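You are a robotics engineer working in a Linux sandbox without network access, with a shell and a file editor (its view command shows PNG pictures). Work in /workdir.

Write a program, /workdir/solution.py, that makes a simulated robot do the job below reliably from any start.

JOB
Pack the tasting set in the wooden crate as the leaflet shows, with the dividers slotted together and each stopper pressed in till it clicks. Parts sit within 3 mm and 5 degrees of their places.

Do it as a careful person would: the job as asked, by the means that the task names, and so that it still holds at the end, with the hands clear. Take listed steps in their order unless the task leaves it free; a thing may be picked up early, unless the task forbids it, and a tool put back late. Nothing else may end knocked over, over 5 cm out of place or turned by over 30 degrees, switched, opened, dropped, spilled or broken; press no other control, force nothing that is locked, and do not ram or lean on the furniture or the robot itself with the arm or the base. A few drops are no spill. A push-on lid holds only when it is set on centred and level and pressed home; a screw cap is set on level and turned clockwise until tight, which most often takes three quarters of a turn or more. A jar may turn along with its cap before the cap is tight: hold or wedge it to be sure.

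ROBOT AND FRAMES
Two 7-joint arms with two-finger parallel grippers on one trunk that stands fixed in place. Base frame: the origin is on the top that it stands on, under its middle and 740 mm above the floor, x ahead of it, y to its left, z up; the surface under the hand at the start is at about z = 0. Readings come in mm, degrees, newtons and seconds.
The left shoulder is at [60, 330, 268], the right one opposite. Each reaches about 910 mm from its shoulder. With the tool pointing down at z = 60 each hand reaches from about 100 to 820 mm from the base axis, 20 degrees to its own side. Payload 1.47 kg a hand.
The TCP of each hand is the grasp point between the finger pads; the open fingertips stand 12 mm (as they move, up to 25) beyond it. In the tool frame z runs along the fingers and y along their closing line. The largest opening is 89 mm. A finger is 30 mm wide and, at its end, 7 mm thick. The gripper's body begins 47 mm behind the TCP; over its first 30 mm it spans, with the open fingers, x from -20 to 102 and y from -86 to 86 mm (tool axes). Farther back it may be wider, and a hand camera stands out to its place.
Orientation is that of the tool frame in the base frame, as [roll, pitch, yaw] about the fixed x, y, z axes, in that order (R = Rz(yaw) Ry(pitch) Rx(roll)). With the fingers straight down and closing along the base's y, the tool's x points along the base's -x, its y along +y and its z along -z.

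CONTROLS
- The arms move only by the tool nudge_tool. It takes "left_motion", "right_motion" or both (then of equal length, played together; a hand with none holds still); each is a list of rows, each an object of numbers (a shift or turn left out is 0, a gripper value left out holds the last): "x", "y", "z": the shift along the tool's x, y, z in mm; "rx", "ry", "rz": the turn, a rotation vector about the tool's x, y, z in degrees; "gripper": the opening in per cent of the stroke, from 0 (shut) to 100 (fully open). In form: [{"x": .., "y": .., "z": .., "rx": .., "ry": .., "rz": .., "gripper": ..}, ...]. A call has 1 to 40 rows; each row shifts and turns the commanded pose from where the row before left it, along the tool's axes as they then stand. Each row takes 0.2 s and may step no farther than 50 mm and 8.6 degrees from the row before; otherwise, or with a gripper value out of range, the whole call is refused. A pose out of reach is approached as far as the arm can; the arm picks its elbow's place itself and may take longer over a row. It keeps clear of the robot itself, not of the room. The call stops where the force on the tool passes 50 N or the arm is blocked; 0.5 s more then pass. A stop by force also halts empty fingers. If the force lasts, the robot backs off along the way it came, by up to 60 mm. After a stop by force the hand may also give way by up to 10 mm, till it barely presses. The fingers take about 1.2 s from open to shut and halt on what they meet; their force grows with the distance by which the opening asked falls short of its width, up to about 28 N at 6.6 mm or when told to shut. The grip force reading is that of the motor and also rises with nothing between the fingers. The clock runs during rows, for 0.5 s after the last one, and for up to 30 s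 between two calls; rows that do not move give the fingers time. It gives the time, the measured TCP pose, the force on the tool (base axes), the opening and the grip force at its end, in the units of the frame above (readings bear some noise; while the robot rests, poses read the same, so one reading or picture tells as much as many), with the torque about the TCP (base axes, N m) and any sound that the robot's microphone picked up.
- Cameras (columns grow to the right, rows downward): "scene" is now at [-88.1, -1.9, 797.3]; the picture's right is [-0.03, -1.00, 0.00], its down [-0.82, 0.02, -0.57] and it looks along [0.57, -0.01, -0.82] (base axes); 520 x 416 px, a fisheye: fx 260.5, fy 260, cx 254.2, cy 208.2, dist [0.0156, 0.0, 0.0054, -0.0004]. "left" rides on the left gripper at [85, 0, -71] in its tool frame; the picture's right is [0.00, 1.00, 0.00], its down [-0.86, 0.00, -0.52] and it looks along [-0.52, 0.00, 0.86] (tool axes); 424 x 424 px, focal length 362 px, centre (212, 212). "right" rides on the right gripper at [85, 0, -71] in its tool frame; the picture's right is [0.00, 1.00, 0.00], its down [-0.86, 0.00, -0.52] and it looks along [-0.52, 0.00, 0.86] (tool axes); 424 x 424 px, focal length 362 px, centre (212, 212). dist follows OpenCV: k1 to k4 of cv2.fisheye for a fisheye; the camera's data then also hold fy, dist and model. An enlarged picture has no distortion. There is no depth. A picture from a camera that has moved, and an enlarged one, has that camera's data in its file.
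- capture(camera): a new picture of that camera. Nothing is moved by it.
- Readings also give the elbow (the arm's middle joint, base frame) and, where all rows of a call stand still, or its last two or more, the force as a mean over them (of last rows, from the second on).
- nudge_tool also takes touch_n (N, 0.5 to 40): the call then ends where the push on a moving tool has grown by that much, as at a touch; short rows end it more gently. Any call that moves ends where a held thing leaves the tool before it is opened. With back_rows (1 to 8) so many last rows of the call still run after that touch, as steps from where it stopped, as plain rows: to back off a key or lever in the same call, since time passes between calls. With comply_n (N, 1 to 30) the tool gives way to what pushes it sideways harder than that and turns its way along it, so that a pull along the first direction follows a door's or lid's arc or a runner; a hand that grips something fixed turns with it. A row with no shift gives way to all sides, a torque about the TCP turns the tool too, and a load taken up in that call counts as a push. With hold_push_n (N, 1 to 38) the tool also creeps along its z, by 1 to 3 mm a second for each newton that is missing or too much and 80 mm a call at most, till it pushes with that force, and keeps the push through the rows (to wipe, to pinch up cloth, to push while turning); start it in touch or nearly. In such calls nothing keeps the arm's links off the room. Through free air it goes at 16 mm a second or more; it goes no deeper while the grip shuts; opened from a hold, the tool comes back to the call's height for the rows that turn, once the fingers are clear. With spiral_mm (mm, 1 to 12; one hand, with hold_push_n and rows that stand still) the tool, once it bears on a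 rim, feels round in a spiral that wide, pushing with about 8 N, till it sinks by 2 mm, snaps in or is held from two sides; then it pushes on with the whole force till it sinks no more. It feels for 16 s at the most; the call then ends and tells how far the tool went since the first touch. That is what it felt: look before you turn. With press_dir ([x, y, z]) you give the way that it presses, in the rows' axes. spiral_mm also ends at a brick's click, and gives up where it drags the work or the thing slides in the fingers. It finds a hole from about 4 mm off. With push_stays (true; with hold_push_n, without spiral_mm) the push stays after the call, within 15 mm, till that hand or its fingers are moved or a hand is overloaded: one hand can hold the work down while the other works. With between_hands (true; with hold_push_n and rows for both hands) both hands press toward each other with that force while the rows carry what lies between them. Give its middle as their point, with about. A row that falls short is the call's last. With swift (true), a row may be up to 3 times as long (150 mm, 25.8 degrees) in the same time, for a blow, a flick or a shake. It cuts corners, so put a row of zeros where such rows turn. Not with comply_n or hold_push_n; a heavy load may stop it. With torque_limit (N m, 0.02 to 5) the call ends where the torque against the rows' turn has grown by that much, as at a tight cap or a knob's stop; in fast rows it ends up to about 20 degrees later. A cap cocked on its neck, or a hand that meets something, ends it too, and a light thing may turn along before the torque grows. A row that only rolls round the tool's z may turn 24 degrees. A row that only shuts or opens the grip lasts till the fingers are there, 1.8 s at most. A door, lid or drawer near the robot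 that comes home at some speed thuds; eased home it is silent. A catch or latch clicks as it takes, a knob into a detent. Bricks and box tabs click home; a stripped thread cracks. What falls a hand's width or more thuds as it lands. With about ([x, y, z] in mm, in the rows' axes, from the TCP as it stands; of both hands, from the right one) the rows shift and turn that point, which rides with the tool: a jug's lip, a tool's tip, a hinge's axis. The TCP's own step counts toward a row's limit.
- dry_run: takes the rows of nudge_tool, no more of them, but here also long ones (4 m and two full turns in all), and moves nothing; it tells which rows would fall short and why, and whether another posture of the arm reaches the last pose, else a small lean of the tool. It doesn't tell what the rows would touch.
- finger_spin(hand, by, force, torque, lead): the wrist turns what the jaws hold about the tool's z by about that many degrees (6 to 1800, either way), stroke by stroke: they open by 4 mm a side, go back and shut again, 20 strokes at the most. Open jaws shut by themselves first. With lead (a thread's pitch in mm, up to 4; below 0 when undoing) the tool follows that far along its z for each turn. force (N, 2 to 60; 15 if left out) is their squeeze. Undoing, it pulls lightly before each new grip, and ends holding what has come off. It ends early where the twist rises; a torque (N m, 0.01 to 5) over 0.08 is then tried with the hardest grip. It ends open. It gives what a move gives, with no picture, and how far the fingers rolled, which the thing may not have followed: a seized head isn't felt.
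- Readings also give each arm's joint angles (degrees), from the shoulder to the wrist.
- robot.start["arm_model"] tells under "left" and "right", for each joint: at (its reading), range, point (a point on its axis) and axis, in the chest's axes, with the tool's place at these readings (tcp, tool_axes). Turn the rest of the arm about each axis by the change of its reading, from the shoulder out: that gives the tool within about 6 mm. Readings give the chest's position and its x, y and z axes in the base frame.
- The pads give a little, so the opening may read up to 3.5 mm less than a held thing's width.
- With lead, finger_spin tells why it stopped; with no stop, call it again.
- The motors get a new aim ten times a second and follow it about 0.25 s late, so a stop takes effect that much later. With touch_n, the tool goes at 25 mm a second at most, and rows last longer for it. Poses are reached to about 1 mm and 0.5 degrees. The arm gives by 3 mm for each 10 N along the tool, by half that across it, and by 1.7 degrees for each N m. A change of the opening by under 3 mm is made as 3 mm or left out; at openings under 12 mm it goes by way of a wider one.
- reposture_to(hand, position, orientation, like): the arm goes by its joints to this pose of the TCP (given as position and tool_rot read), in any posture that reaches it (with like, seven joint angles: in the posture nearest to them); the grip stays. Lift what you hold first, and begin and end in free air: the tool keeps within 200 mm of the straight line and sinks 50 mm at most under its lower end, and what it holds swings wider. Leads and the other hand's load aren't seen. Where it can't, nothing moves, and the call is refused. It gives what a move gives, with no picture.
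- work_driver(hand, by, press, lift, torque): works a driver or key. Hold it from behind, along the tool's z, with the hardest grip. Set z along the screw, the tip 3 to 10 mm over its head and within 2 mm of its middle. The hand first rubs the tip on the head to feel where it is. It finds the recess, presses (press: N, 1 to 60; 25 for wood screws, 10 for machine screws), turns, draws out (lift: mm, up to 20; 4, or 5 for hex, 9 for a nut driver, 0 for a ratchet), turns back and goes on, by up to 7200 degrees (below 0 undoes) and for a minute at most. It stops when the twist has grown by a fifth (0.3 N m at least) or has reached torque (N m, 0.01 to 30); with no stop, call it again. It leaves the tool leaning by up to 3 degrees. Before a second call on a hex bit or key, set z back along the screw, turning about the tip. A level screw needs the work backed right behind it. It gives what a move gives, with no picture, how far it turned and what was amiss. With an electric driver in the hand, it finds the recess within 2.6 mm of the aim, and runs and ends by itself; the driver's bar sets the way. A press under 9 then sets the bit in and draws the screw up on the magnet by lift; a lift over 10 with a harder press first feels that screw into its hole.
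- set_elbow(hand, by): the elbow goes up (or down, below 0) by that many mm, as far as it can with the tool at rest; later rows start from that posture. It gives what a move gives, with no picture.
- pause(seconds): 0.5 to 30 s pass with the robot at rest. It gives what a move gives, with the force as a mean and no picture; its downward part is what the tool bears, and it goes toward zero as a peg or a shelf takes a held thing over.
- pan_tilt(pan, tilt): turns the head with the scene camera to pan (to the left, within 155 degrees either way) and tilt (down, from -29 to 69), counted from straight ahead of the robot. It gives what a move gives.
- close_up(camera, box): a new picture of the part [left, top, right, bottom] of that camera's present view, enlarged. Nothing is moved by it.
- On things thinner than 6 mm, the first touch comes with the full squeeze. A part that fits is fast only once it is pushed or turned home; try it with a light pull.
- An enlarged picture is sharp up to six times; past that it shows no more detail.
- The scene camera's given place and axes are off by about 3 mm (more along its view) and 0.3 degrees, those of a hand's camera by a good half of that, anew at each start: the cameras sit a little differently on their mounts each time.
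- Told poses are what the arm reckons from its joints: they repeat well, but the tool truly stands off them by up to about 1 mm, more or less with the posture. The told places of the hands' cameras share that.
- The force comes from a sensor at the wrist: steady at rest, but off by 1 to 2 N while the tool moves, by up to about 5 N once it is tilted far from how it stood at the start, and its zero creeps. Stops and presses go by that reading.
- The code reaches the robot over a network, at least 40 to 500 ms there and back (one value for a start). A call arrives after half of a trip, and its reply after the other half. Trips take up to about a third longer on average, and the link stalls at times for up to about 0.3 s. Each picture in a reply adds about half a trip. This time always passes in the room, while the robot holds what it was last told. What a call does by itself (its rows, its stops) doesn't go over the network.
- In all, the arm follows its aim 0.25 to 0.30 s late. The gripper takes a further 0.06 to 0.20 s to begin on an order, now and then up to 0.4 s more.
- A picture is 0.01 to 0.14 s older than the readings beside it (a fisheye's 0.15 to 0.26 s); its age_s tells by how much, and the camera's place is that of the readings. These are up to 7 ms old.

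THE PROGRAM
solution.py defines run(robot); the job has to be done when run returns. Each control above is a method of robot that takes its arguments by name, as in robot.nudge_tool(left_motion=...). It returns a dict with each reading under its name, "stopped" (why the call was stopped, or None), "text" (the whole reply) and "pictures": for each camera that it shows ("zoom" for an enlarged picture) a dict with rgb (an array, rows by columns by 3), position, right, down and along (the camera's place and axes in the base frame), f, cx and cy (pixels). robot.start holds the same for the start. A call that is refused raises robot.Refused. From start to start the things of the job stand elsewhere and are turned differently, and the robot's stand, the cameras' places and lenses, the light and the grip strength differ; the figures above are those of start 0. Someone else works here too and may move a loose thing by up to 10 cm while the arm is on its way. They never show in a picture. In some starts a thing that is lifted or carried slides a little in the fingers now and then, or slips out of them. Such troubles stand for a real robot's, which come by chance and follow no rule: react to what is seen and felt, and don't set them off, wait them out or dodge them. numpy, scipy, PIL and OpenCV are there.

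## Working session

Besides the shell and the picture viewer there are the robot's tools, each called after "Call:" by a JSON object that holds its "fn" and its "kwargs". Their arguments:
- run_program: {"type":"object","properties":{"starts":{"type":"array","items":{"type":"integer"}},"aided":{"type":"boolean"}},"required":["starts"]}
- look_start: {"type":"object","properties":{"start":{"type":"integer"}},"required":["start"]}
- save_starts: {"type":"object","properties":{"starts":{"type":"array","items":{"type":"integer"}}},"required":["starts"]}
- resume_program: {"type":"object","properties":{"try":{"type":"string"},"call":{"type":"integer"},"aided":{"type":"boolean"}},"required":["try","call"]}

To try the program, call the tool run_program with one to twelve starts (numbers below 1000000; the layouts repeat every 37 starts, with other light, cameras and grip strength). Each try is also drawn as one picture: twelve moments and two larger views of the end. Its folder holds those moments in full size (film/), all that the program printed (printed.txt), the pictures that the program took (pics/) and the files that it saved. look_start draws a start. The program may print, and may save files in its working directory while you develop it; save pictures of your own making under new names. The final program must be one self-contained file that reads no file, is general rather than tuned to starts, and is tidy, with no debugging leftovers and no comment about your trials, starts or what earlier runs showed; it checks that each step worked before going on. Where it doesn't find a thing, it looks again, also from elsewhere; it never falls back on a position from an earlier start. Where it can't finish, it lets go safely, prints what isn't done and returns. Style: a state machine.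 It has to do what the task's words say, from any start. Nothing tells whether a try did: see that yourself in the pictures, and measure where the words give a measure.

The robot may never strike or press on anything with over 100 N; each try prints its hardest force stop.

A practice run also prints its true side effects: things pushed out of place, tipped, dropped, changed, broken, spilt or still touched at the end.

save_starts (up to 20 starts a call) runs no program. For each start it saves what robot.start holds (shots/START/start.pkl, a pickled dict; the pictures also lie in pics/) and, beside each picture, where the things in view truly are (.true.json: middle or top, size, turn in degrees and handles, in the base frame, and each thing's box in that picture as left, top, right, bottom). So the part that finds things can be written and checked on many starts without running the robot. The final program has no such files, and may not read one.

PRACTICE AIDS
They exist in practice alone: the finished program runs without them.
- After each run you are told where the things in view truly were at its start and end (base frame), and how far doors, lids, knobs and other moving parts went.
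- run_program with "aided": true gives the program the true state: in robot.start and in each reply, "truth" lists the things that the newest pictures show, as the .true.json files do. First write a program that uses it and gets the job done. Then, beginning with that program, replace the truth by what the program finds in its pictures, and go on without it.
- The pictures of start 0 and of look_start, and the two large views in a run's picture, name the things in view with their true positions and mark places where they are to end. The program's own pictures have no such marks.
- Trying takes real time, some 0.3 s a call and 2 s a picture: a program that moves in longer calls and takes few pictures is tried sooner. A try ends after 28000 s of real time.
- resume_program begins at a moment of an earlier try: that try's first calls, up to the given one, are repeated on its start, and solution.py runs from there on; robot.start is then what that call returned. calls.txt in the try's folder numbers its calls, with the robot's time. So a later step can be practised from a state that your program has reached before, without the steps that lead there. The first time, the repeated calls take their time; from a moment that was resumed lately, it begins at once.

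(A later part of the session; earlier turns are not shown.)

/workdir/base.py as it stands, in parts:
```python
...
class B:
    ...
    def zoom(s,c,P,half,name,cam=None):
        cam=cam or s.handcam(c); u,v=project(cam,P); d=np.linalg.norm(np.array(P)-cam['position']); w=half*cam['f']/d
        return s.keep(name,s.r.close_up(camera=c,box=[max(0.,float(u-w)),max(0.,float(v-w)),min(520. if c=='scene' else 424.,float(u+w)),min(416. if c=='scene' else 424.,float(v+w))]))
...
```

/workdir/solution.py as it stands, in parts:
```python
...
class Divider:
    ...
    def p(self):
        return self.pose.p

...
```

View /workdir/runs/054_start278/film.png

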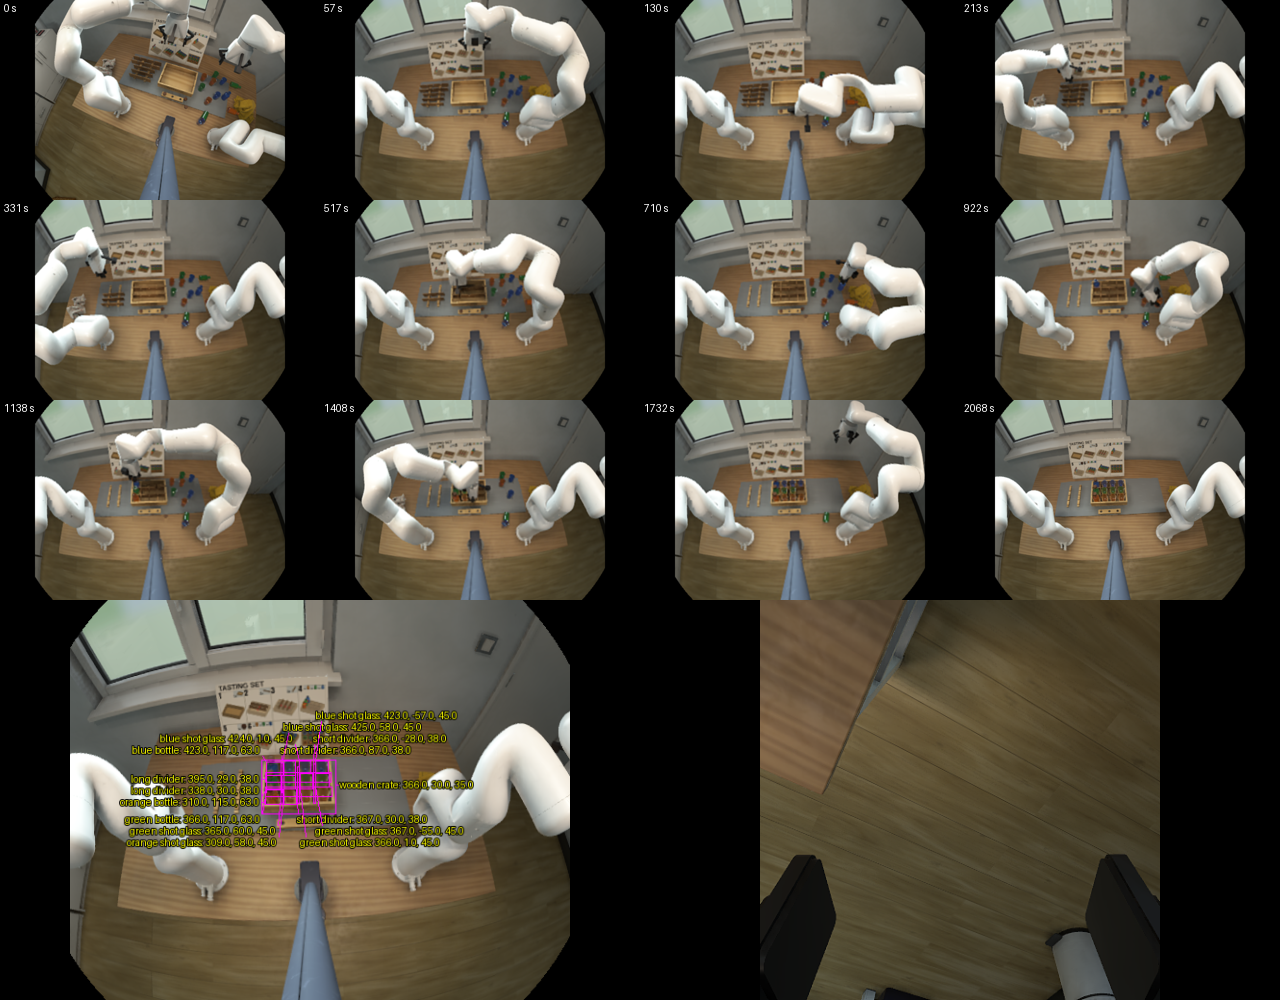

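```bash
cd /workdir; cmp solution.py tmp/final_v2.py && echo same; for s in 276 277 278 279 280 281 282 283; do ls runs/054_start$s/pics/*zoom.png | tail -3 | tr '\n' ' '; echo; done; ls runs/054_start276; cat pp.py
```

```text
same
runs/054_start276/pics/913_zoom.png runs/054_start276/pics/959_zoom.png runs/054_start276/pics/969_zoom.png 
runs/054_start277/pics/967_zoom.png runs/054_start277/pics/976_zoom.png runs/054_start277/pics/999_zoom.png 
runs/054_start278/pics/975_zoom.png runs/054_start278/pics/981_zoom.png runs/054_start278/pics/994_zoom.png 
runs/054_start279/pics/947_zoom.png runs/054_start279/pics/967_zoom.png runs/054_start279/pics/978_zoom.png 
runs/054_start280/pics/918_zoom.png runs/054_start280/pics/937_zoom.png runs/054_start280/pics/938_zoom.png 
runs/054_start281/pics/955_zoom.png runs/054_start281/pics/980_zoom.png runs/054_start281/pics/989_zoom.png 
runs/054_start282/pics/939_zoom.png runs/054_start282/pics/974_zoom.png runs/054_start282/pics/984_zoom.png 
runs/054_start283/pics/904_zoom.png runs/054_start283/pics/959_zoom.png runs/054_start283/pics/970_zoom.png 
calls.txt
film
film.png
pics
printed.txt
solution.py
"pp.py run scale cols a-b|n ... -> tmp/m.png (pictures by their file number)"
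import sys,glob,os; sys.path.insert(0,'/workdir')
import numpy as np,cv2
from PIL import Image
exec(open('/workdir/tools.py').read())
fs=sorted(glob.glob('/workdir/runs/%s/pics/*.png'%sys.argv[1]),key=lambda f:int(os.path.basename(f).split('_')[0])); ims=[]
for a in sys.argv[4:]:
    lo,hi=(list(map(int,a.split('-')))*2)[:2]
    for f in fs:
        n=int(os.path.basename(f).split('_')[0])
        if lo<=n<=hi: ims.append(cv2.putText(cv2.resize(np.array(Image.open(f).convert('RGB')),(424,424)),str(n),(5,22),0,.8,(255,0,0),2))
montage(ims,int(sys.argv[3]),'/workdir/tmp/m.png',float(sys.argv[2])); print(len(ims))
```

```bash
cd /workdir; cat > tmp/endm.py <<'E'
"endm.py batch starts... -> tmp/m.png : last zoom of each run"
import sys,glob,os
import numpy as np,cv2
from PIL import Image
b=sys.argv[1]; k=int(sys.argv[2]); ims=[]
for s in sys.argv[3:]:
    fs=sorted(glob.glob('/workdir/runs/%s_start%s/pics/*zoom.png'%(b,s)),key=lambda f:int(os.path.basename(f).split('_')[0]))
    f=fs[-k]; im=np.array(Image.open(f).convert('RGB')); print(f,im.shape)
    im=cv2.resize(im,(500,500),interpolation=cv2.INTER_AREA)
    ims.append(cv2.putText(im,s,(5,22),0,.8,(255,0,0),2))
while len(ims)%4: ims.append(np.zeros_like(ims[0]))
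Image.fromarray(np.vstack([np.hstack(ims[i:i+4]) for i in range(0,len(ims),4)])).save('/workdir/tmp/m.png')
E
python3 tmp/endm.py 054 1 276 277 278 279 280 281 282 283; ls runs/054_start276/film; tail -5 runs/054_start276/printed.txt
```

```text
/workdir/runs/054_start276/pics/1043_zoom.png (520, 520, 3)
/workdir/runs/054_start277/pics/1278_zoom.png (520, 520, 3)
/workdir/runs/054_start278/pics/1420_zoom.png (520, 520, 3)
/workdir/runs/054_start279/pics/1105_zoom.png (520, 520, 3)
/workdir/runs/054_start280/pics/1401_zoom.png (520, 520, 3)
/workdir/runs/054_start281/pics/1137_zoom.png (520, 520, 3)
/workdir/runs/054_start282/pics/1235_zoom.png (520, 520, 3)
/workdir/runs/054_start283/pics/1055_zoom.png (520, 520, 3)
00_0s.png
01_37s.png
02_121s.png
03_175s.png
04_250s.png
05_348s.png
06_535s.png
07_742s.png
08_914s.png
09_1066s.png
10_1317s.png
11_1492s.png
The tasting set is packed.
```

View /workdir/tmp/m.png

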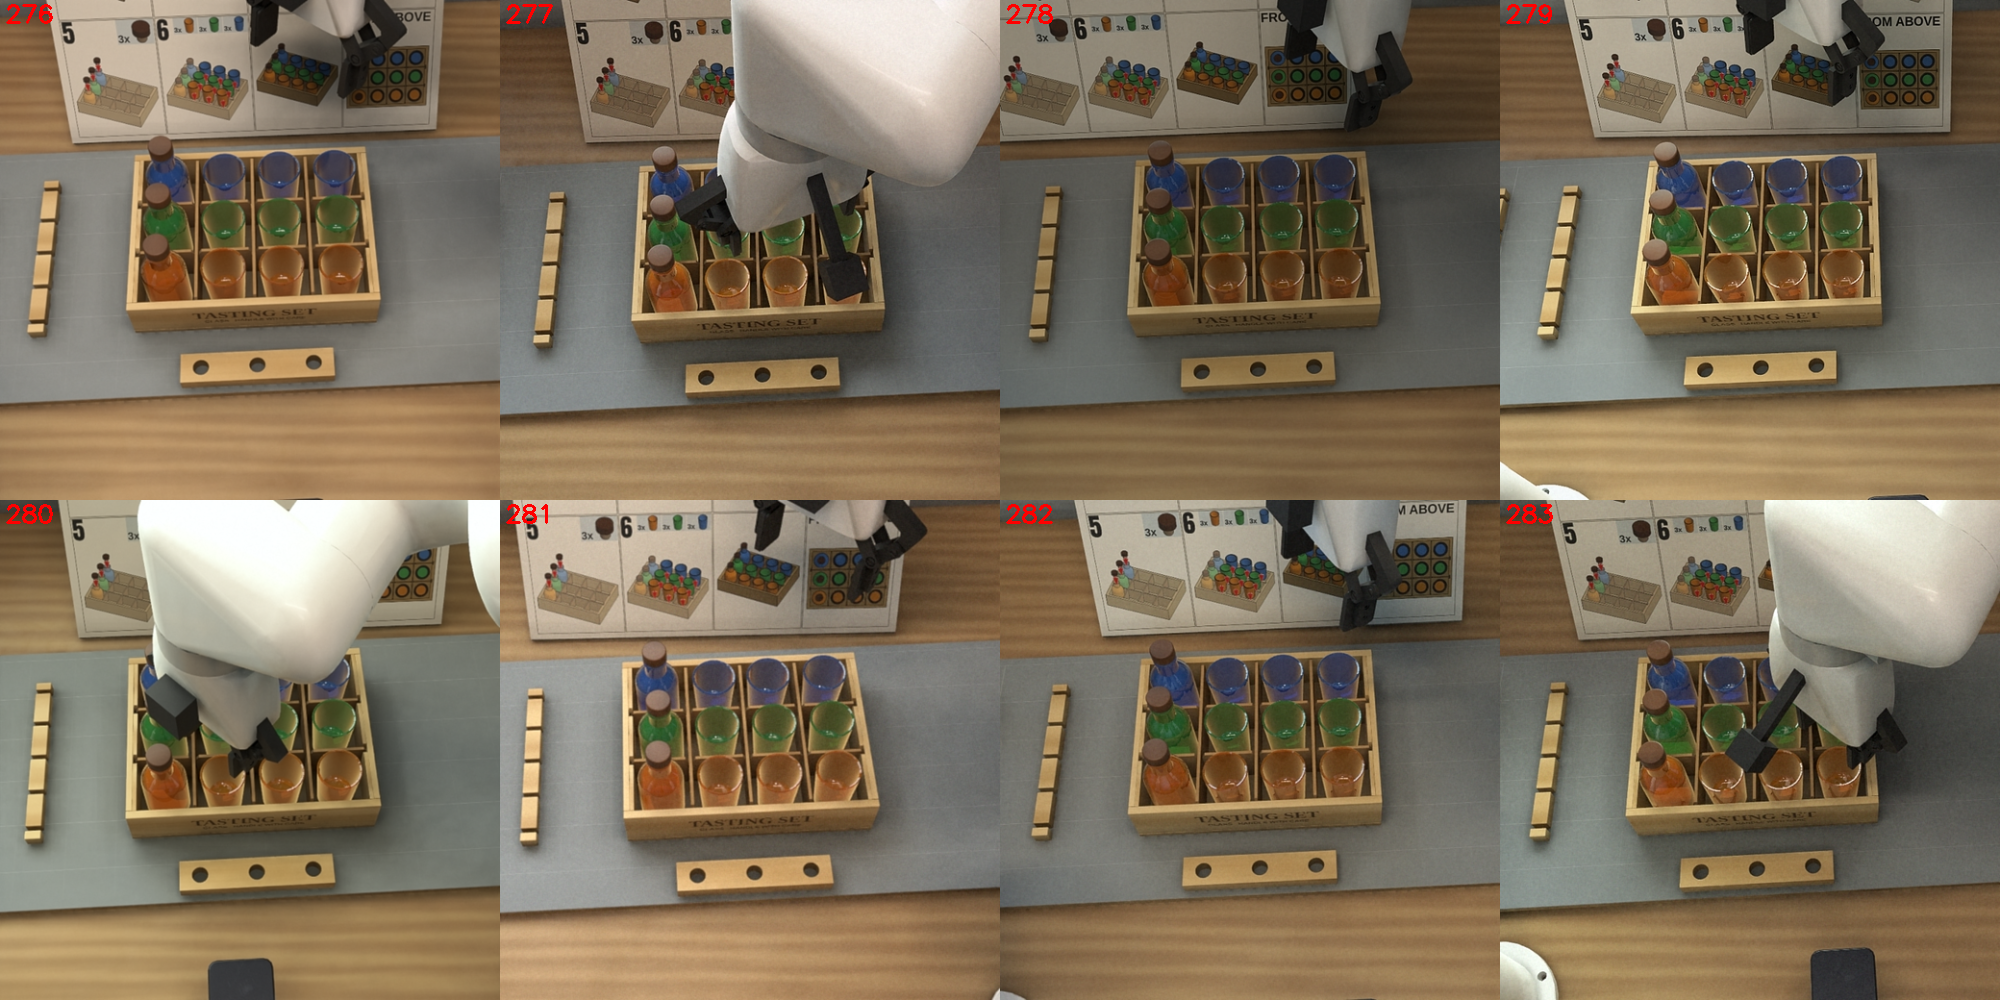

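```bash
cd /workdir; cat > tmp/endm2.py <<'E'
import sys,glob,os
import numpy as np,cv2
from PIL import Image
b=sys.argv[1]; ims=[]
for s in sys.argv[2:]:
    fs=sorted(glob.glob('/workdir/runs/%s_start%s/pics/*zoom.png'%(b,s)),key=lambda f:int(os.path.basename(f).split('_')[0]))
    for f in fs[-4:]:
        im=np.array(Image.open(f).convert('RGB'))
        im=cv2.resize(im,(420,420),interpolation=cv2.INTER_AREA)
        ims.append(cv2.putText(im,s+' '+os.path.basename(f)[:4],(5,22),0,.8,(255,0,0),2))
Image.fromarray(np.vstack([np.hstack(ims[i:i+4]) for i in range(0,len(ims),4)])).save('/workdir/tmp/m.png')
E
python3 tmp/endm2.py 054 277 280 283
```

```text
(no output)
```

View /workdir/tmp/m.png

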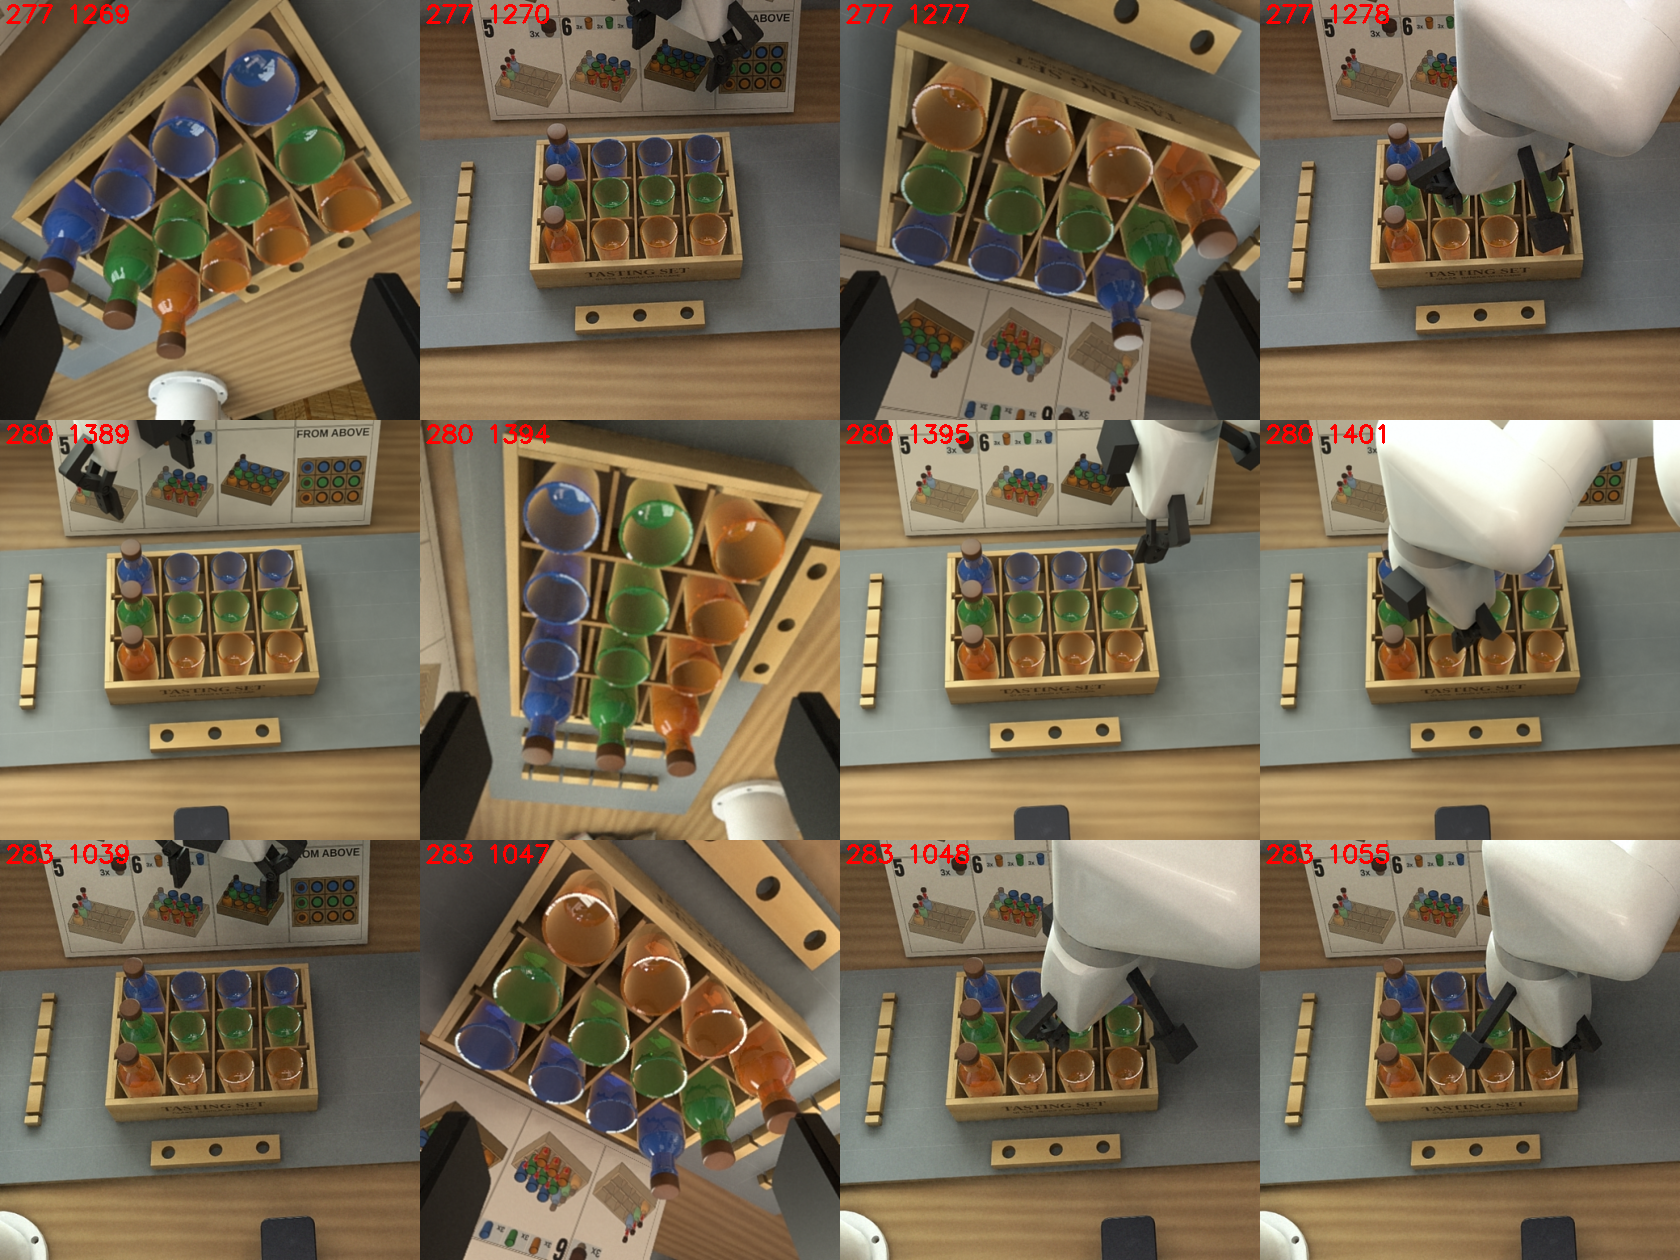

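Call:
{"fn": "run_program", "kwargs": {"starts": [284,285,286,287,288,289,290,291]}}

```text
start 284: the program ran to its end; ended at 1915 s after 1227 calls; force stops 0; side effects: none; picture: runs/055_start284/film.png
truly, at the start (base frame, mm): wooden crate middle [365.0, 80.0, 35.0], turned -90.0 degrees; long divider middle [405.0, 348.0, 32.0], turned -90.0 degrees; long divider middle [445.0, 348.0, 32.0], turned -90.0 degrees; short divider middle [285.0, 340.0, 32.0], turned -90.0 degrees; short divider middle [325.0, 340.0, 32.0], turned -90.0 degrees; short divider middle [365.0, 340.0, 32.0], turned -90.0 degrees; blue bottle middle [386.0, -395.0, 27.0], turned 179.0 degrees; blue shot glass middle [242.0, -127.0, 39.0], turned 87.0 degrees; blue shot glass middle [357.0, -156.0, 39.0], turned 90.0 degrees; blue shot glass middle [463.0, -276.0, 39.0], turned -99.0 degrees; green bottle middle [503.0, -212.0, 57.0], turned 11.0 degrees; green shot glass middle [150.0, -236.0, 20.0], turned 109.0 degrees; green shot glass middle [357.0, -92.0, 39.0], turned 90.0 degrees; green shot glass middle [444.0, -156.0, 39.0], turned 90.0 degrees; orange bottle middle [249.0, -375.0, 22.0], turned 176.0 degrees; orange shot glass middle [444.0, -92.0, 39.0], turned 90.0 degrees
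truly, at the end (base frame, mm): wooden crate middle [365.0, 81.0, 35.0], turned -90.0 degrees; long divider middle [394.0, 80.0, 38.0], turned -90.0 degrees; long divider middle [337.0, 80.0, 38.0], turned -90.0 degrees; short divider middle [365.0, 138.0, 38.0], turned -180.0 degrees; short divider middle [365.0, 81.0, 38.0], turned -180.0 degrees; short divider middle [366.0, 24.0, 38.0], turned 180.0 degrees; blue bottle middle [423.0, 167.0, 63.0], turned 26.0 degrees; blue shot glass middle [423.0, 51.0, 45.0], turned 43.0 degrees; blue shot glass middle [423.0, 110.0, 45.0], turned 90.0 degrees; blue shot glass middle [422.0, -5.0, 45.0], turned -9.0 degrees; green bottle middle [366.0, 167.0, 63.0], turned 10.0 degrees; green shot glass middle [365.0, -4.0, 45.0], turned -116.0 degrees; green shot glass middle [365.0, 110.0, 45.0], turned 90.0 degrees; green shot glass middle [365.0, 51.0, 45.0], turned 90.0 degrees; orange bottle middle [308.0, 167.0, 63.0], turned 78.0 degrees; orange shot glass middle [309.0, 110.0, 45.0], turned 135.0 degrees
The tasting set is packed.

start 285: the program ran to its end; ended at 1656 s after 1151 calls; force stops 0; side effects: none; picture: runs/055_start285/film.png
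truly, at the start (base frame, mm): wooden crate middle [365.0, 30.0, 35.0], turned -90.0 degrees; long divider middle [405.0, 298.0, 32.0], turned -90.0 degrees; long divider middle [445.0, 298.0, 32.0], turned -90.0 degrees; short divider middle [285.0, 290.0, 32.0], turned -90.0 degrees; short divider middle [325.0, 290.0, 32.0], turned -90.0 degrees; short divider middle [365.0, 290.0, 32.0], turned -90.0 degrees; blue bottle middle [566.0, -343.0, 22.0], turned 93.0 degrees; blue shot glass middle [182.0, -194.0, 34.0], turned 76.0 degrees; blue shot glass middle [357.0, -206.0, 39.0], turned 90.0 degrees; blue shot glass middle [444.0, -270.0, 39.0], turned 90.0 degrees; green bottle middle [431.0, -345.0, 57.0], turned 110.0 degrees; green shot glass middle [270.0, -270.0, 39.0], turned 90.0 degrees; green shot glass middle [357.0, -142.0, 39.0], turned 90.0 degrees; green shot glass middle [444.0, -206.0, 39.0], turned 90.0 degrees; orange bottle middle [270.0, -334.0, 57.0], turned 90.0 degrees; orange shot glass middle [444.0, -142.0, 39.0], turned 90.0 degrees
truly, at the end (base frame, mm): wooden crate middle [366.0, 31.0, 35.0], turned -90.0 degrees; long divider middle [395.0, 30.0, 38.0], turned -90.0 degrees; long divider middle [338.0, 30.0, 38.0], turned -90.0 degrees; short divider middle [367.0, 87.0, 38.0], turned 180.0 degrees; short divider middle [367.0, 30.0, 38.0], turned -180.0 degrees; short divider middle [367.0, -26.0, 38.0], turned -180.0 degrees; blue bottle middle [423.0, 117.0, 63.0], turned -70.0 degrees; blue shot glass middle [423.0, 2.0, 45.0], turned 60.0 degrees; blue shot glass middle [424.0, 59.0, 45.0], turned 90.0 degrees; blue shot glass middle [422.0, -56.0, 45.0], turned 105.0 degrees; green bottle middle [366.0, 117.0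, 63.0], turned 111.0 degrees; green shot glass middle [368.0, -55.0, 45.0], turned 46.0 degrees; green shot glass middle [367.0, 59.0, 45.0], turned 135.0 degrees; green shot glass middle [367.0, 3.0, 45.0], turned 75.0 degrees; orange bottle middle [309.0, 117.0, 63.0], turned 89.0 degrees; orange shot glass middle [309.0, 59.0, 45.0], turned 150.0 degrees
Trouble in state take: the stopper isn't seen where it was
Trouble in state seat_solid: the blue glass doesn't go in
The tasting set is packed.

start 286: the program ran to its end; ended at 2338 s after 1330 calls; force stops 0; side effects: none; picture: runs/055_start286/film.png
truly, at the start (base frame, mm): wooden crate middle [365.0, 30.0, 35.0], turned -90.0 degrees; long divider middle [405.0, 298.0, 32.0], turned -90.0 degrees; long divider middle [445.0, 298.0, 32.0], turned -90.0 degrees; short divider middle [285.0, 290.0, 32.0], turned -90.0 degrees; short divider middle [325.0, 290.0, 32.0], turned -90.0 degrees; short divider middle [365.0, 290.0, 32.0], turned -90.0 degrees; blue bottle middle [418.0, -425.0, 22.0], turned -177.0 degrees; blue shot glass middle [186.0, -325.0, 34.0], turned -145.0 degrees; blue shot glass middle [357.0, -206.0, 39.0], turned 90.0 degrees; blue shot glass middle [291.0, -185.0, 39.0], turned 39.0 degrees; green bottle middle [483.0, -340.0, 57.0], turned 173.0 degrees; green shot glass middle [270.0, -270.0, 39.0], turned 90.0 degrees; green shot glass middle [357.0, -142.0, 39.0], turned 90.0 degrees; green shot glass middle [561.0, -247.0, 20.0], turned -78.0 degrees; orange bottle middle [286.0, -353.0, 57.0], turned -163.0 degrees; orange shot glass middle [435.0, -175.0, 39.0], turned 148.0 degrees
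truly, at the end (base frame, mm): wooden crate middle [369.0, 31.0, 35.0], turned -90.0 degrees; long divider middle [398.0, 30.0, 38.0], turned -90.0 degrees; long divider middle [341.0, 30.0, 38.0], turned -90.0 degrees; short divider middle [369.0, 87.0, 38.0], turned -180.0 degrees; short divider middle [370.0, 30.0, 38.0], turned -180.0 degrees; short divider middle [370.0, -27.0, 38.0], turned -180.0 degrees; blue bottle middle [426.0, 118.0, 63.0], turned 139.0 degrees; blue shot glass middle [426.0, -54.0, 45.0], turned 126.0 degrees; blue shot glass middle [427.0, 2.0, 45.0], turned 75.0 degrees; blue shot glass middle [427.0, 59.0, 45.0], turned 38.0 degrees; green bottle middle [369.0, 117.0, 63.0], turned 173.0 degrees; green shot glass middle [369.0, 2.0, 45.0], turned 76.0 degrees; green shot glass middle [369.0, 58.0, 45.0], turned 90.0 degrees; green shot glass middle [369.0, -54.0, 45.0], turned 157.0 degrees; orange bottle middle [313.0, 117.0, 63.0], turned -163.0 degrees; orange shot glass middle [313.0, 59.0, 45.0], turned -167.0 degrees
Trouble in state take: stopped in row 5 (left hand): the held thing left the tool; the commanded pose is now the measured one
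Trouble in state take: stopped in row 5 (left hand): the held thing left the tool; the commanded pose is now the measured one
The tasting set is packed.

start 287: the program ran to its end; ended at 2117 s after 1230 calls; force stops 0; side effects: none; picture: runs/055_start287/film.png
truly, at the start (base frame, mm): wooden crate middle [365.0, 150.0, 35.0], turned 0.0 degrees; long divider middle [405.0, 398.0, 32.0], turned -90.0 degrees; long divider middle [445.0, 398.0, 32.0], turned -90.0 degrees; short divider middle [285.0, 390.0, 32.0], turned -90.0 degrees; short divider middle [325.0, 390.0, 32.0], turned -90.0 degrees; short divider middle [365.0, 390.0, 32.0], turned -90.0 degrees; blue bottle middle [382.0, -257.0, 57.0], turned 169.0 degrees; blue shot glass middle [134.0, -57.0, 30.0], turned -173.0 degrees; blue shot glass middle [385.0, -104.0, 39.0], turned -81.0 degrees; blue shot glass middle [445.0, -320.0, 19.0], turned -9.0 degrees; green bottle middle [562.0, -177.0, 22.0], turned 93.0 degrees; green shot glass middle [156.0, -141.0, 30.0], turned 149.0 degrees; green shot glass middle [357.0, -42.0, 39.0], turned 90.0 degrees; green shot glass middle [444.0, -106.0, 39.0], turned 90.0 degrees; orange bottle middle [142.0, -241.0, 48.0], turned -115.0 degrees; orange shot glass middle [444.0, -42.0, 39.0], turned 90.0 degrees
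truly, at the end (base frame, mm): wooden crate middle [365.0, 150.0, 35.0], turned 0.0 degrees; long divider middle [366.0, 121.0, 38.0], turned 180.0 degrees; long divider middle [366.0, 178.0, 38.0], turned 180.0 degrees; short divider middle [308.0, 151.0, 38.0], turned -90.0 degrees; short divider middle [365.0, 150.0, 38.0], turned -90.0 degrees; short divider middle [422.0, 150.0, 38.0], turned -90.0 degrees; blue bottle middle [280.0, 208.0, 63.0], turned 169.0 degrees; blue shot glass middle [395.0, 207.0, 45.0], turned -176.0 degrees; blue shot glass middle [338.0, 207.0, 45.0], turned -81.0 degrees; blue shot glass middle [451.0, 205.0, 45.0], turned 26.0 degrees; green bottle middle [280.0, 152.0, 63.0], turned 79.0 degrees; green shot glass middle [451.0, 148.0, 45.0], turned -16.0 degrees; green shot glass middle [337.0, 149.0, 45.0], turned 144.0 degrees; green shot glass middle [394.0, 151.0, 45.0], turned 150.0 degrees; orange bottle middle [280.0, 92.0, 63.0], turned -114.0 degrees; orange shot glass middle [338.0, 93.0, 45.0], turned 75.0 degrees
Trouble in state take: stopped in row 5 (right hand): the held thing left the tool; the commanded pose is now the measured one
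Trouble in state take: the green glass isn't seen where it was
The tasting set is packed.

start 288: the program ran to its end; ended at 1873 s after 1182 calls; force stops 0; side effects: none; picture: runs/055_start288/film.png
truly, at the start (base frame, mm): wooden crate middle [315.0, 130.0, 35.0], turned -90.0 degrees; long divider middle [355.0, 398.0, 32.0], turned -90.0 degrees; long divider middle [395.0, 398.0, 32.0], turned -90.0 degrees; short divider middle [235.0, 390.0, 32.0], turned -90.0 degrees; short divider middle [275.0, 390.0, 32.0], turned -90.0 degrees; short divider middle [315.0, 390.0, 32.0], turned -90.0 degrees; blue bottle middle [306.0, -267.0, 57.0], turned -148.0 degrees; blue shot glass middle [220.0, -42.0, 39.0], turned 90.0 degrees; blue shot glass middle [307.0, -106.0, 39.0], turned 90.0 degrees; blue shot glass middle [508.0, -200.0, 20.0], turned -105.0 degrees; green bottle middle [384.0, -247.0, 57.0], turned 77.0 degrees; green shot glass middle [95.0, -115.0, 20.0], turned 76.0 degrees; green shot glass middle [326.0, -47.0, 39.0], turned -5.0 degrees; green shot glass middle [377.0, -136.0, 39.0], turned 150.0 degrees; orange bottle middle [203.0, -246.0, 57.0], turned 133.0 degrees; orange shot glass middle [394.0, -42.0, 39.0], turned 90.0 degrees
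truly, at the end (base frame, mm): wooden crate middle [315.0, 130.0, 35.0], turned -90.0 degrees; long divider middle [344.0, 129.0, 38.0], turned -90.0 degrees; long divider middle [287.0, 129.0, 38.0], turned -90.0 degrees; short divider middle [316.0, 186.0, 38.0], turned -180.0 degrees; short divider middle [316.0, 129.0, 38.0], turned -180.0 degrees; short divider middle [315.0, 73.0, 38.0], turned 180.0 degrees; blue bottle middle [373.0, 217.0, 63.0], turned -148.0 degrees; blue shot glass middle [372.0, 158.0, 45.0], turned 90.0 degrees; blue shot glass middle [371.0, 101.0, 45.0], turned 105.0 degrees; blue shot glass middle [373.0, 44.0, 45.0], turned 55.0 degrees; green bottle middle [315.0, 216.0, 63.0], turned 77.0 degrees; green shot glass middle [314.0, 45.0, 45.0], turned 57.0 degrees; green shot glass middle [316.0, 158.0, 45.0], turned 85.0 degrees; green shot glass middle [315.0, 102.0, 45.0], turned 135.0 degrees; orange bottle middle [259.0, 214.0, 63.0], turned 134.0 degrees; orange shot glass middle [258.0, 158.0, 45.0], turned 15.0 degrees
Trouble in state take: the stopper isn't seen where it was
Trouble in state take: the fingers didn't get hold of the stopper
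The tasting set is packed.

start 289: the program ran to its end; ended at 2054 s after 1195 calls; force stops 0; side effects: none; picture: runs/055_start289/film.png
truly, at the start (base frame, mm): wooden crate middle [365.0, 130.0, 35.0], turned -90.0 degrees; long divider middle [405.0, 398.0, 32.0], turned -90.0 degrees; long divider middle [445.0, 398.0, 32.0], turned -90.0 degrees; short divider middle [285.0, 390.0, 32.0], turned -90.0 degrees; short divider middle [325.0, 390.0, 32.0], turned -90.0 degrees; short divider middle [365.0, 390.0, 32.0], turned -90.0 degrees; blue bottle middle [339.0, -256.0, 57.0], turned 19.0 degrees; blue shot glass middle [263.0, -117.0, 39.0], turned 66.0 degrees; blue shot glass middle [357.0, -106.0, 39.0], turned 90.0 degrees; blue shot glass middle [444.0, -170.0, 39.0], turned 90.0 degrees; green bottle middle [419.0, -323.0, 22.0], turned -1.0 degrees; green shot glass middle [127.0, -61.0, 30.0], turned -159.0 degrees; green shot glass middle [357.0, -42.0, 39.0], turned 90.0 degrees; green shot glass middle [559.0, -140.0, 20.0], turned -97.0 degrees; orange bottle middle [222.0, -328.0, 22.0], turned 7.0 degrees; orange shot glass middle [444.0, -42.0, 39.0], turned 90.0 degrees
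truly, at the end (base frame, mm): wooden crate middle [365.0, 131.0, 35.0], turned -90.0 degrees; long divider middle [394.0, 130.0, 38.0], turned -90.0 degrees; long divider middle [337.0, 130.0, 38.0], turned -90.0 degrees; short divider middle [365.0, 188.0, 38.0], turned 180.0 degrees; short divider middle [366.0, 131.0, 38.0], turned -180.0 degrees; short divider middle [366.0, 74.0, 38.0], turned 180.0 degrees; blue bottle middle [422.0, 217.0, 63.0], turned 18.0 degrees; blue shot glass middle [423.0, 101.0, 45.0], turned 81.0 degrees; blue shot glass middle [423.0, 159.0, 45.0], turned 79.0 degrees; blue shot glass middle [423.0, 45.0, 45.0], turned 75.0 degrees; green bottle middle [365.0, 217.0, 63.0], turned -11.0 degrees; green shot glass middle [366.0, 103.0, 45.0], turned -114.0 degrees; green shot glass middle [366.0, 158.0, 45.0], turned 90.0 degrees; green shot glass middle [366.0, 45.0, 45.0], turned 101.0 degrees; orange bottle middle [309.0, 217.0, 63.0], turned 64.0 degrees; orange shot glass middle [309.0, 159.0, 45.0], turned 135.0 degrees
Trouble in state take: the fingers didn't get hold of the blue glass
The tasting set is packed.

start 290: the program ran to its end; ended at 2085 s after 1368 calls; force stops 0; side effects: none; picture: runs/055_start290/film.png
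truly, at the start (base frame, mm): wooden crate middle [315.0, 80.0, 35.0], turned -90.0 degrees; long divider middle [355.0, 348.0, 32.0], turned -90.0 degrees; long divider middle [395.0, 348.0, 32.0], turned -90.0 degrees; short divider middle [235.0, 340.0, 32.0], turned -90.0 degrees; short divider middle [275.0, 340.0, 32.0], turned -90.0 degrees; short divider middle [315.0, 340.0, 32.0], turned -90.0 degrees; blue bottle middle [320.0, -304.0, 57.0], turned 139.0 degrees; blue shot glass middle [220.0, -92.0, 39.0], turned 90.0 degrees; blue shot glass middle [307.0, -156.0, 39.0], turned 90.0 degrees; blue shot glass middle [394.0, -220.0, 39.0], turned 90.0 degrees; green bottle middle [477.0, -371.0, 22.0], turned 24.0 degrees; green shot glass middle [110.0, -168.0, 19.0], turned 81.0 degrees; green shot glass middle [307.0, -92.0, 39.0], turned 90.0 degrees; green shot glass middle [505.0, -204.0, 19.0], turned 101.0 degrees; orange bottle middle [160.0, -389.0, 22.0], turned -2.0 degrees; orange shot glass middle [409.0, -127.0, 39.0], turned 110.0 degrees
truly, at the end (base frame, mm): wooden crate middle [317.0, 81.0, 35.0], turned -90.0 degrees; long divider middle [345.0, 81.0, 38.0], turned -90.0 degrees; long divider middle [288.0, 81.0, 38.0], turned -90.0 degrees; short divider middle [317.0, 138.0, 38.0], turned 180.0 degrees; short divider middle [317.0, 81.0, 38.0], turned 180.0 degrees; short divider middle [317.0, 25.0, 38.0], turned 180.0 degrees; blue bottle middle [373.0, 167.0, 63.0], turned 139.0 degrees; blue shot glass middle [373.0, 110.0, 45.0], turned 105.0 degrees; blue shot glass middle [374.0, 53.0, 45.0], turned 90.0 degrees; blue shot glass middle [374.0, -6.0, 45.0], turned 90.0 degrees; green bottle middle [317.0, 167.0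, 63.0], turned -63.0 degrees; green shot glass middle [317.0, 53.0, 45.0], turned -40.0 degrees; green shot glass middle [317.0, 109.0, 45.0], turned 75.0 degrees; green shot glass middle [316.0, -5.0, 45.0], turned 98.0 degrees; orange bottle middle [261.0, 166.0, 63.0], turned 51.0 degrees; orange shot glass middle [260.0, 109.0, 45.0], turned 110.0 degrees
The tasting set is packed.

start 291: the program ran to its end; ended at 2403 s after 1489 calls; force stops 0; side effects: none; picture: runs/055_start291/film.png
truly, at the start (base frame, mm): wooden crate middle [365.0, 30.0, 35.0], turned -90.0 degrees; long divider middle [405.0, 298.0, 32.0], turned -90.0 degrees; long divider middle [445.0, 298.0, 32.0], turned -90.0 degrees; short divider middle [285.0, 290.0, 32.0], turned -90.0 degrees; short divider middle [325.0, 290.0, 32.0], turned -90.0 degrees; short divider middle [365.0, 290.0, 32.0], turned -90.0 degrees; blue bottle middle [406.0, -449.0, 23.0], turned -11.0 degrees; blue shot glass middle [250.0, -149.0, 39.0], turned -14.0 degrees; blue shot glass middle [564.0, -305.0, 19.0], turned 88.0 degrees; blue shot glass middle [426.0, -284.0, 39.0], turned -154.0 degrees; green bottle middle [494.0, -428.0, 22.0], turned -1.0 degrees; green shot glass middle [151.0, -221.0, 19.0], turned -85.0 degrees; green shot glass middle [357.0, -142.0, 39.0], turned 90.0 degrees; green shot glass middle [444.0, -206.0, 39.0], turned 90.0 degrees; orange shot glass middle [444.0, -142.0, 39.0], turned 90.0 degrees; orange shot glass middle [245.0, -310.0, 39.0], turned 82.0 degrees
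truly, at the end (base frame, mm): wooden crate middle [366.0, 31.0, 35.0], turned -90.0 degrees; long divider middle [394.0, 30.0, 38.0], turned -90.0 degrees; long divider middle [337.0, 30.0, 38.0], turned -90.0 degrees; short divider middle [366.0, 87.0, 38.0], turned -180.0 degrees; short divider middle [366.0, 30.0, 38.0], turned -180.0 degrees; short divider middle [365.0, -27.0, 38.0], turned -180.0 degrees; blue bottle middle [422.0, 117.0, 63.0], turned -94.0 degrees; blue shot glass middle [422.0, 59.0, 45.0], turned -58.0 degrees; blue shot glass middle [422.0, -54.0, 45.0], turned -151.0 degrees; blue shot glass middle [423.0, 2.0, 45.0], turned -154.0 degrees; green bottle middle [366.0, 117.0, 63.0], turned -51.0 degrees; green shot glass middle [365.0, -54.0, 45.0], turned -176.0 degrees; green shot glass middle [366.0, 58.0, 45.0], turned 12.0 degrees; green shot glass middle [365.0, 1.0, 45.0], turned 161.0 degrees; orange bottle middle [308.0, 116.0, 63.0], turned -138.0 degrees; orange shot glass middle [308.0, 59.0, 45.0], turned 105.0 degrees
Trouble in state carry: stopped in row 7 (right hand): the held thing left the tool; the commanded pose is now the measured one
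Trouble in state take: stopped in row 5 (right hand): the held thing left the tool; the commanded pose is now the measured one
The tasting set is packed.
```

```bash
cd /workdir; cmp solution.py tmp/final_v2.py && echo same
cat > tmp/off055.py <<'E'
import numpy as np
# crate (x,y,turn), long dividers, short dividers, bottles (blue,green,orange), glasses (colour,x,y): end truth as reported
D={
284:((365,81,-90),[(394,80),(337,80)],[(365,138),(365,81),(366,24)],[(423,167),(366,167),(308,167)],[('b',423,51),('b',423,110),('b',422,-5),('g',365,-4),('g',365,110),('g',365,51),('o',309,110)]),
285:((366,31,-90),[(395,30),(338,30)],[(367,87),(367,30),(367,-26)],[(423,117),(366,117),(309,117)],[('b',423,2),('b',424,59),('b',422,-56),('g',368,-55),('g',367,59),('g',367,3),('o',309,59)]),
286:((369,31,-90),[(398,30),(341,30)],[(369,87),(370,30),(370,-27)],[(426,118),(369,117),(313,117)],[('b',426,-54),('b',427,2),('b',427,59),('g',369,2),('g',369,58),('g',369,-54),('o',313,59)]),
287:((365,150,0),[(366,121),(366,178)],[(308,151),(365,150),(422,150)],[(280,208),(280,152),(280,92)],[('b',395,207),('b',338,207),('b',451,205),('g',451,148),('g',337,149),('g',394,151),('o',338,93)]),
288:((315,130,-90),[(344,129),(287,129)],[(316,186),(316,129),(315,73)],[(373,217),(315,216),(259,214)],[('b',372,158),('b',371,101),('b',373,44),('g',314,45),('g',316,158),('g',315,102),('o',258,158)]),
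289:((365,131,-90),[(394,130),(337,130)],[(365,188),(366,131),(366,74)],[(422,217),(365,217),(309,217)],[('b',423,101),('b',423,159),('b',423,45),('g',366,103),('g',366,158),('g',366,45),('o',309,159)]),
290:((317,81,-90),[(345,81),(288,81)],[(317,138),(317,81),(317,25)],[(373,167),(317,167),(261,166)],[('b',373,110),('b',374,53),('b',374,-6),('g',317,53),('g',317,109),('g',316,-5),('o',260,109)]),
291:((366,31,-90),[(394,30),(337,30)],[(366,87),(366,30),(365,-27)],[(422,117),(366,117),(308,116)],[('b',422,59),('b',422,-54),('b',423,2),('g',365,-54),('g',366,58),('g',365,1),('o',308,59)]),
}
row={'b':57,'g':0,'o':-57}
for s,(c,L,S,B,G) in D.items():
    t=np.radians(c[2]); R=np.array([[np.cos(t),np.sin(t)],[-np.sin(t),np.cos(t)]])
    loc=lambda p:R@(np.array(p,float)-c[:2])
    near=lambda p,P:min(np.linalg.norm(loc(p)-q) for q in np.array(P))
    e={'long':max(near(p,[(0,28.5),(0,-28.5)]) for p in L),'short':max(near(p,[(-57,0),(0,0),(57,0)]) for p in S),
       'bottle':max(near(p,[(-85.5,row[k])]) for p,k in zip(B,'bgo')),
       'glass':max(near(p[1:],[(x,row[p[0]]) for x in(-28.5,28.5,85.5)]) for p in G)}
    print(s,{k:round(float(v),1) for k,v in e.items()})
E
python3 tmp/off055.py
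for s in 276 277 278 279 280 281 282 283; do echo -n "054 $s clicks: "; grep -ci click runs/054_start$s/calls.txt; done; for s in 284 285 286 287 288 289 290 291; do echo -n "055 $s clicks: "; grep -ci click runs/055_start$s/calls.txt; done; head -c 600 runs/055_start284/calls.txt; grep -n -i "click" solution.py
python3 tmp/endm.py 055 1 284 285 286 287 288 289 290 291
```

```text
same
284 {'long': 1.1, 'short': 1.0, 'bottle': 1.1, 'glass': 1.8}
285 {'long': 1.1, 'short': 1.4, 'bottle': 0.5, 'glass': 2.1}
286 {'long': 1.1, 'short': 1.4, 'bottle': 1.5, 'glass': 1.5}
287 {'long': 1.1, 'short': 1.0, 'bottle': 2.1, 'glass': 2.1}
288 {'long': 1.1, 'short': 1.4, 'bottle': 1.8, 'glass': 1.1}
289 {'long': 1.1, 'short': 1.0, 'bottle': 1.1, 'glass': 1.8}
290 {'long': 0.5, 'short': 1.0, 'bottle': 1.1, 'glass': 1.5}
291 {'long': 1.1, 'short': 1.4, 'bottle': 1.1, 'glass': 1.8}
054 276 clicks: 0
054 277 clicks: 0
054 278 clicks: 0
054 279 clicks: 0
054 280 clicks: 0
054 281 clicks: 0
054 282 clicks: 0
054 283 clicks: 0
055 284 clicks: 0
055 285 clicks: 0
055 286 clicks: 0
055 287 clicks: 0
055 288 clicks: 0
055 289 clicks: 0
055 290 clicks: 0
055 291 clicks: 0
1 0.4 s dry_run
2 9.1 s nudge_tool
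3 14.0 s nudge_tool
4 15.3 s set_elbow
5 16.4 s nudge_tool
6 17.6 s pause
7 20.6 s reposture_to
8 20.8 s dry_run
9 29.1 s nudge_tool
10 30.2 s pause
11 33.6 s reposture_to
12 34.8 s pan_tilt
13 36.0 s pause
14 36.1 s capture
15 36.3 s close_up
16 36.5 s close_up
17 39.0 s dry_run
18 47.7 s nudge_tool
19 49.1 s set_elbow
20 50.2 s nudge_tool
21 51.3 s nudge_tool
22 52.4 s pause
23 52.6 s capture
24 52.8 s dry_run
25 57.1 s nudge_tool
26 58.2 s nudge_tool
27 59.4 s nudge_tool
28 60.5 s pause
29 60.7 s capture
30 60.9 s dry_run
31 65.7 s nudge_tool
32 66.8 s nud2781:        """Press in small steps till it clicks, while keeping the fingers from dragging the bottle."""
2796:        shifts, clicked = [], False
2797:        while not clicked and (push := arms.force(self.hand) - unloaded)[2] < 36 and len(shifts) < 16:
2800:            clicked = "snap" in arms.readings["text"] or "click" in arms.readings["text"]
2803:        if clicked:
2882:                  + [f"stopper of the {place} not clicked in" for place in BOTTLE_PLACES if place not in world.pressed])
/workdir/runs/055_start284/pics/1284_zoom.png (520, 520, 3)
/workdir/runs/055_start285/pics/1205_zoom.png (520, 520, 3)
/workdir/runs/055_start286/pics/1391_zoom.png (520, 520, 3)
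/workdir/runs/055_start287/pics/1286_zoom.png (520, 520, 3)
/workdir/runs/055_start288/pics/1235_zoom.png (520, 520, 3)
/workdir/runs/055_start289/pics/1248_zoom.png (520, 520, 3)
/workdir/runs/055_start290/pics/1428_zoom.png (520, 520, 3)
/workdir/runs/055_start291/pics/1549_zoom.png (520, 520, 3)
```

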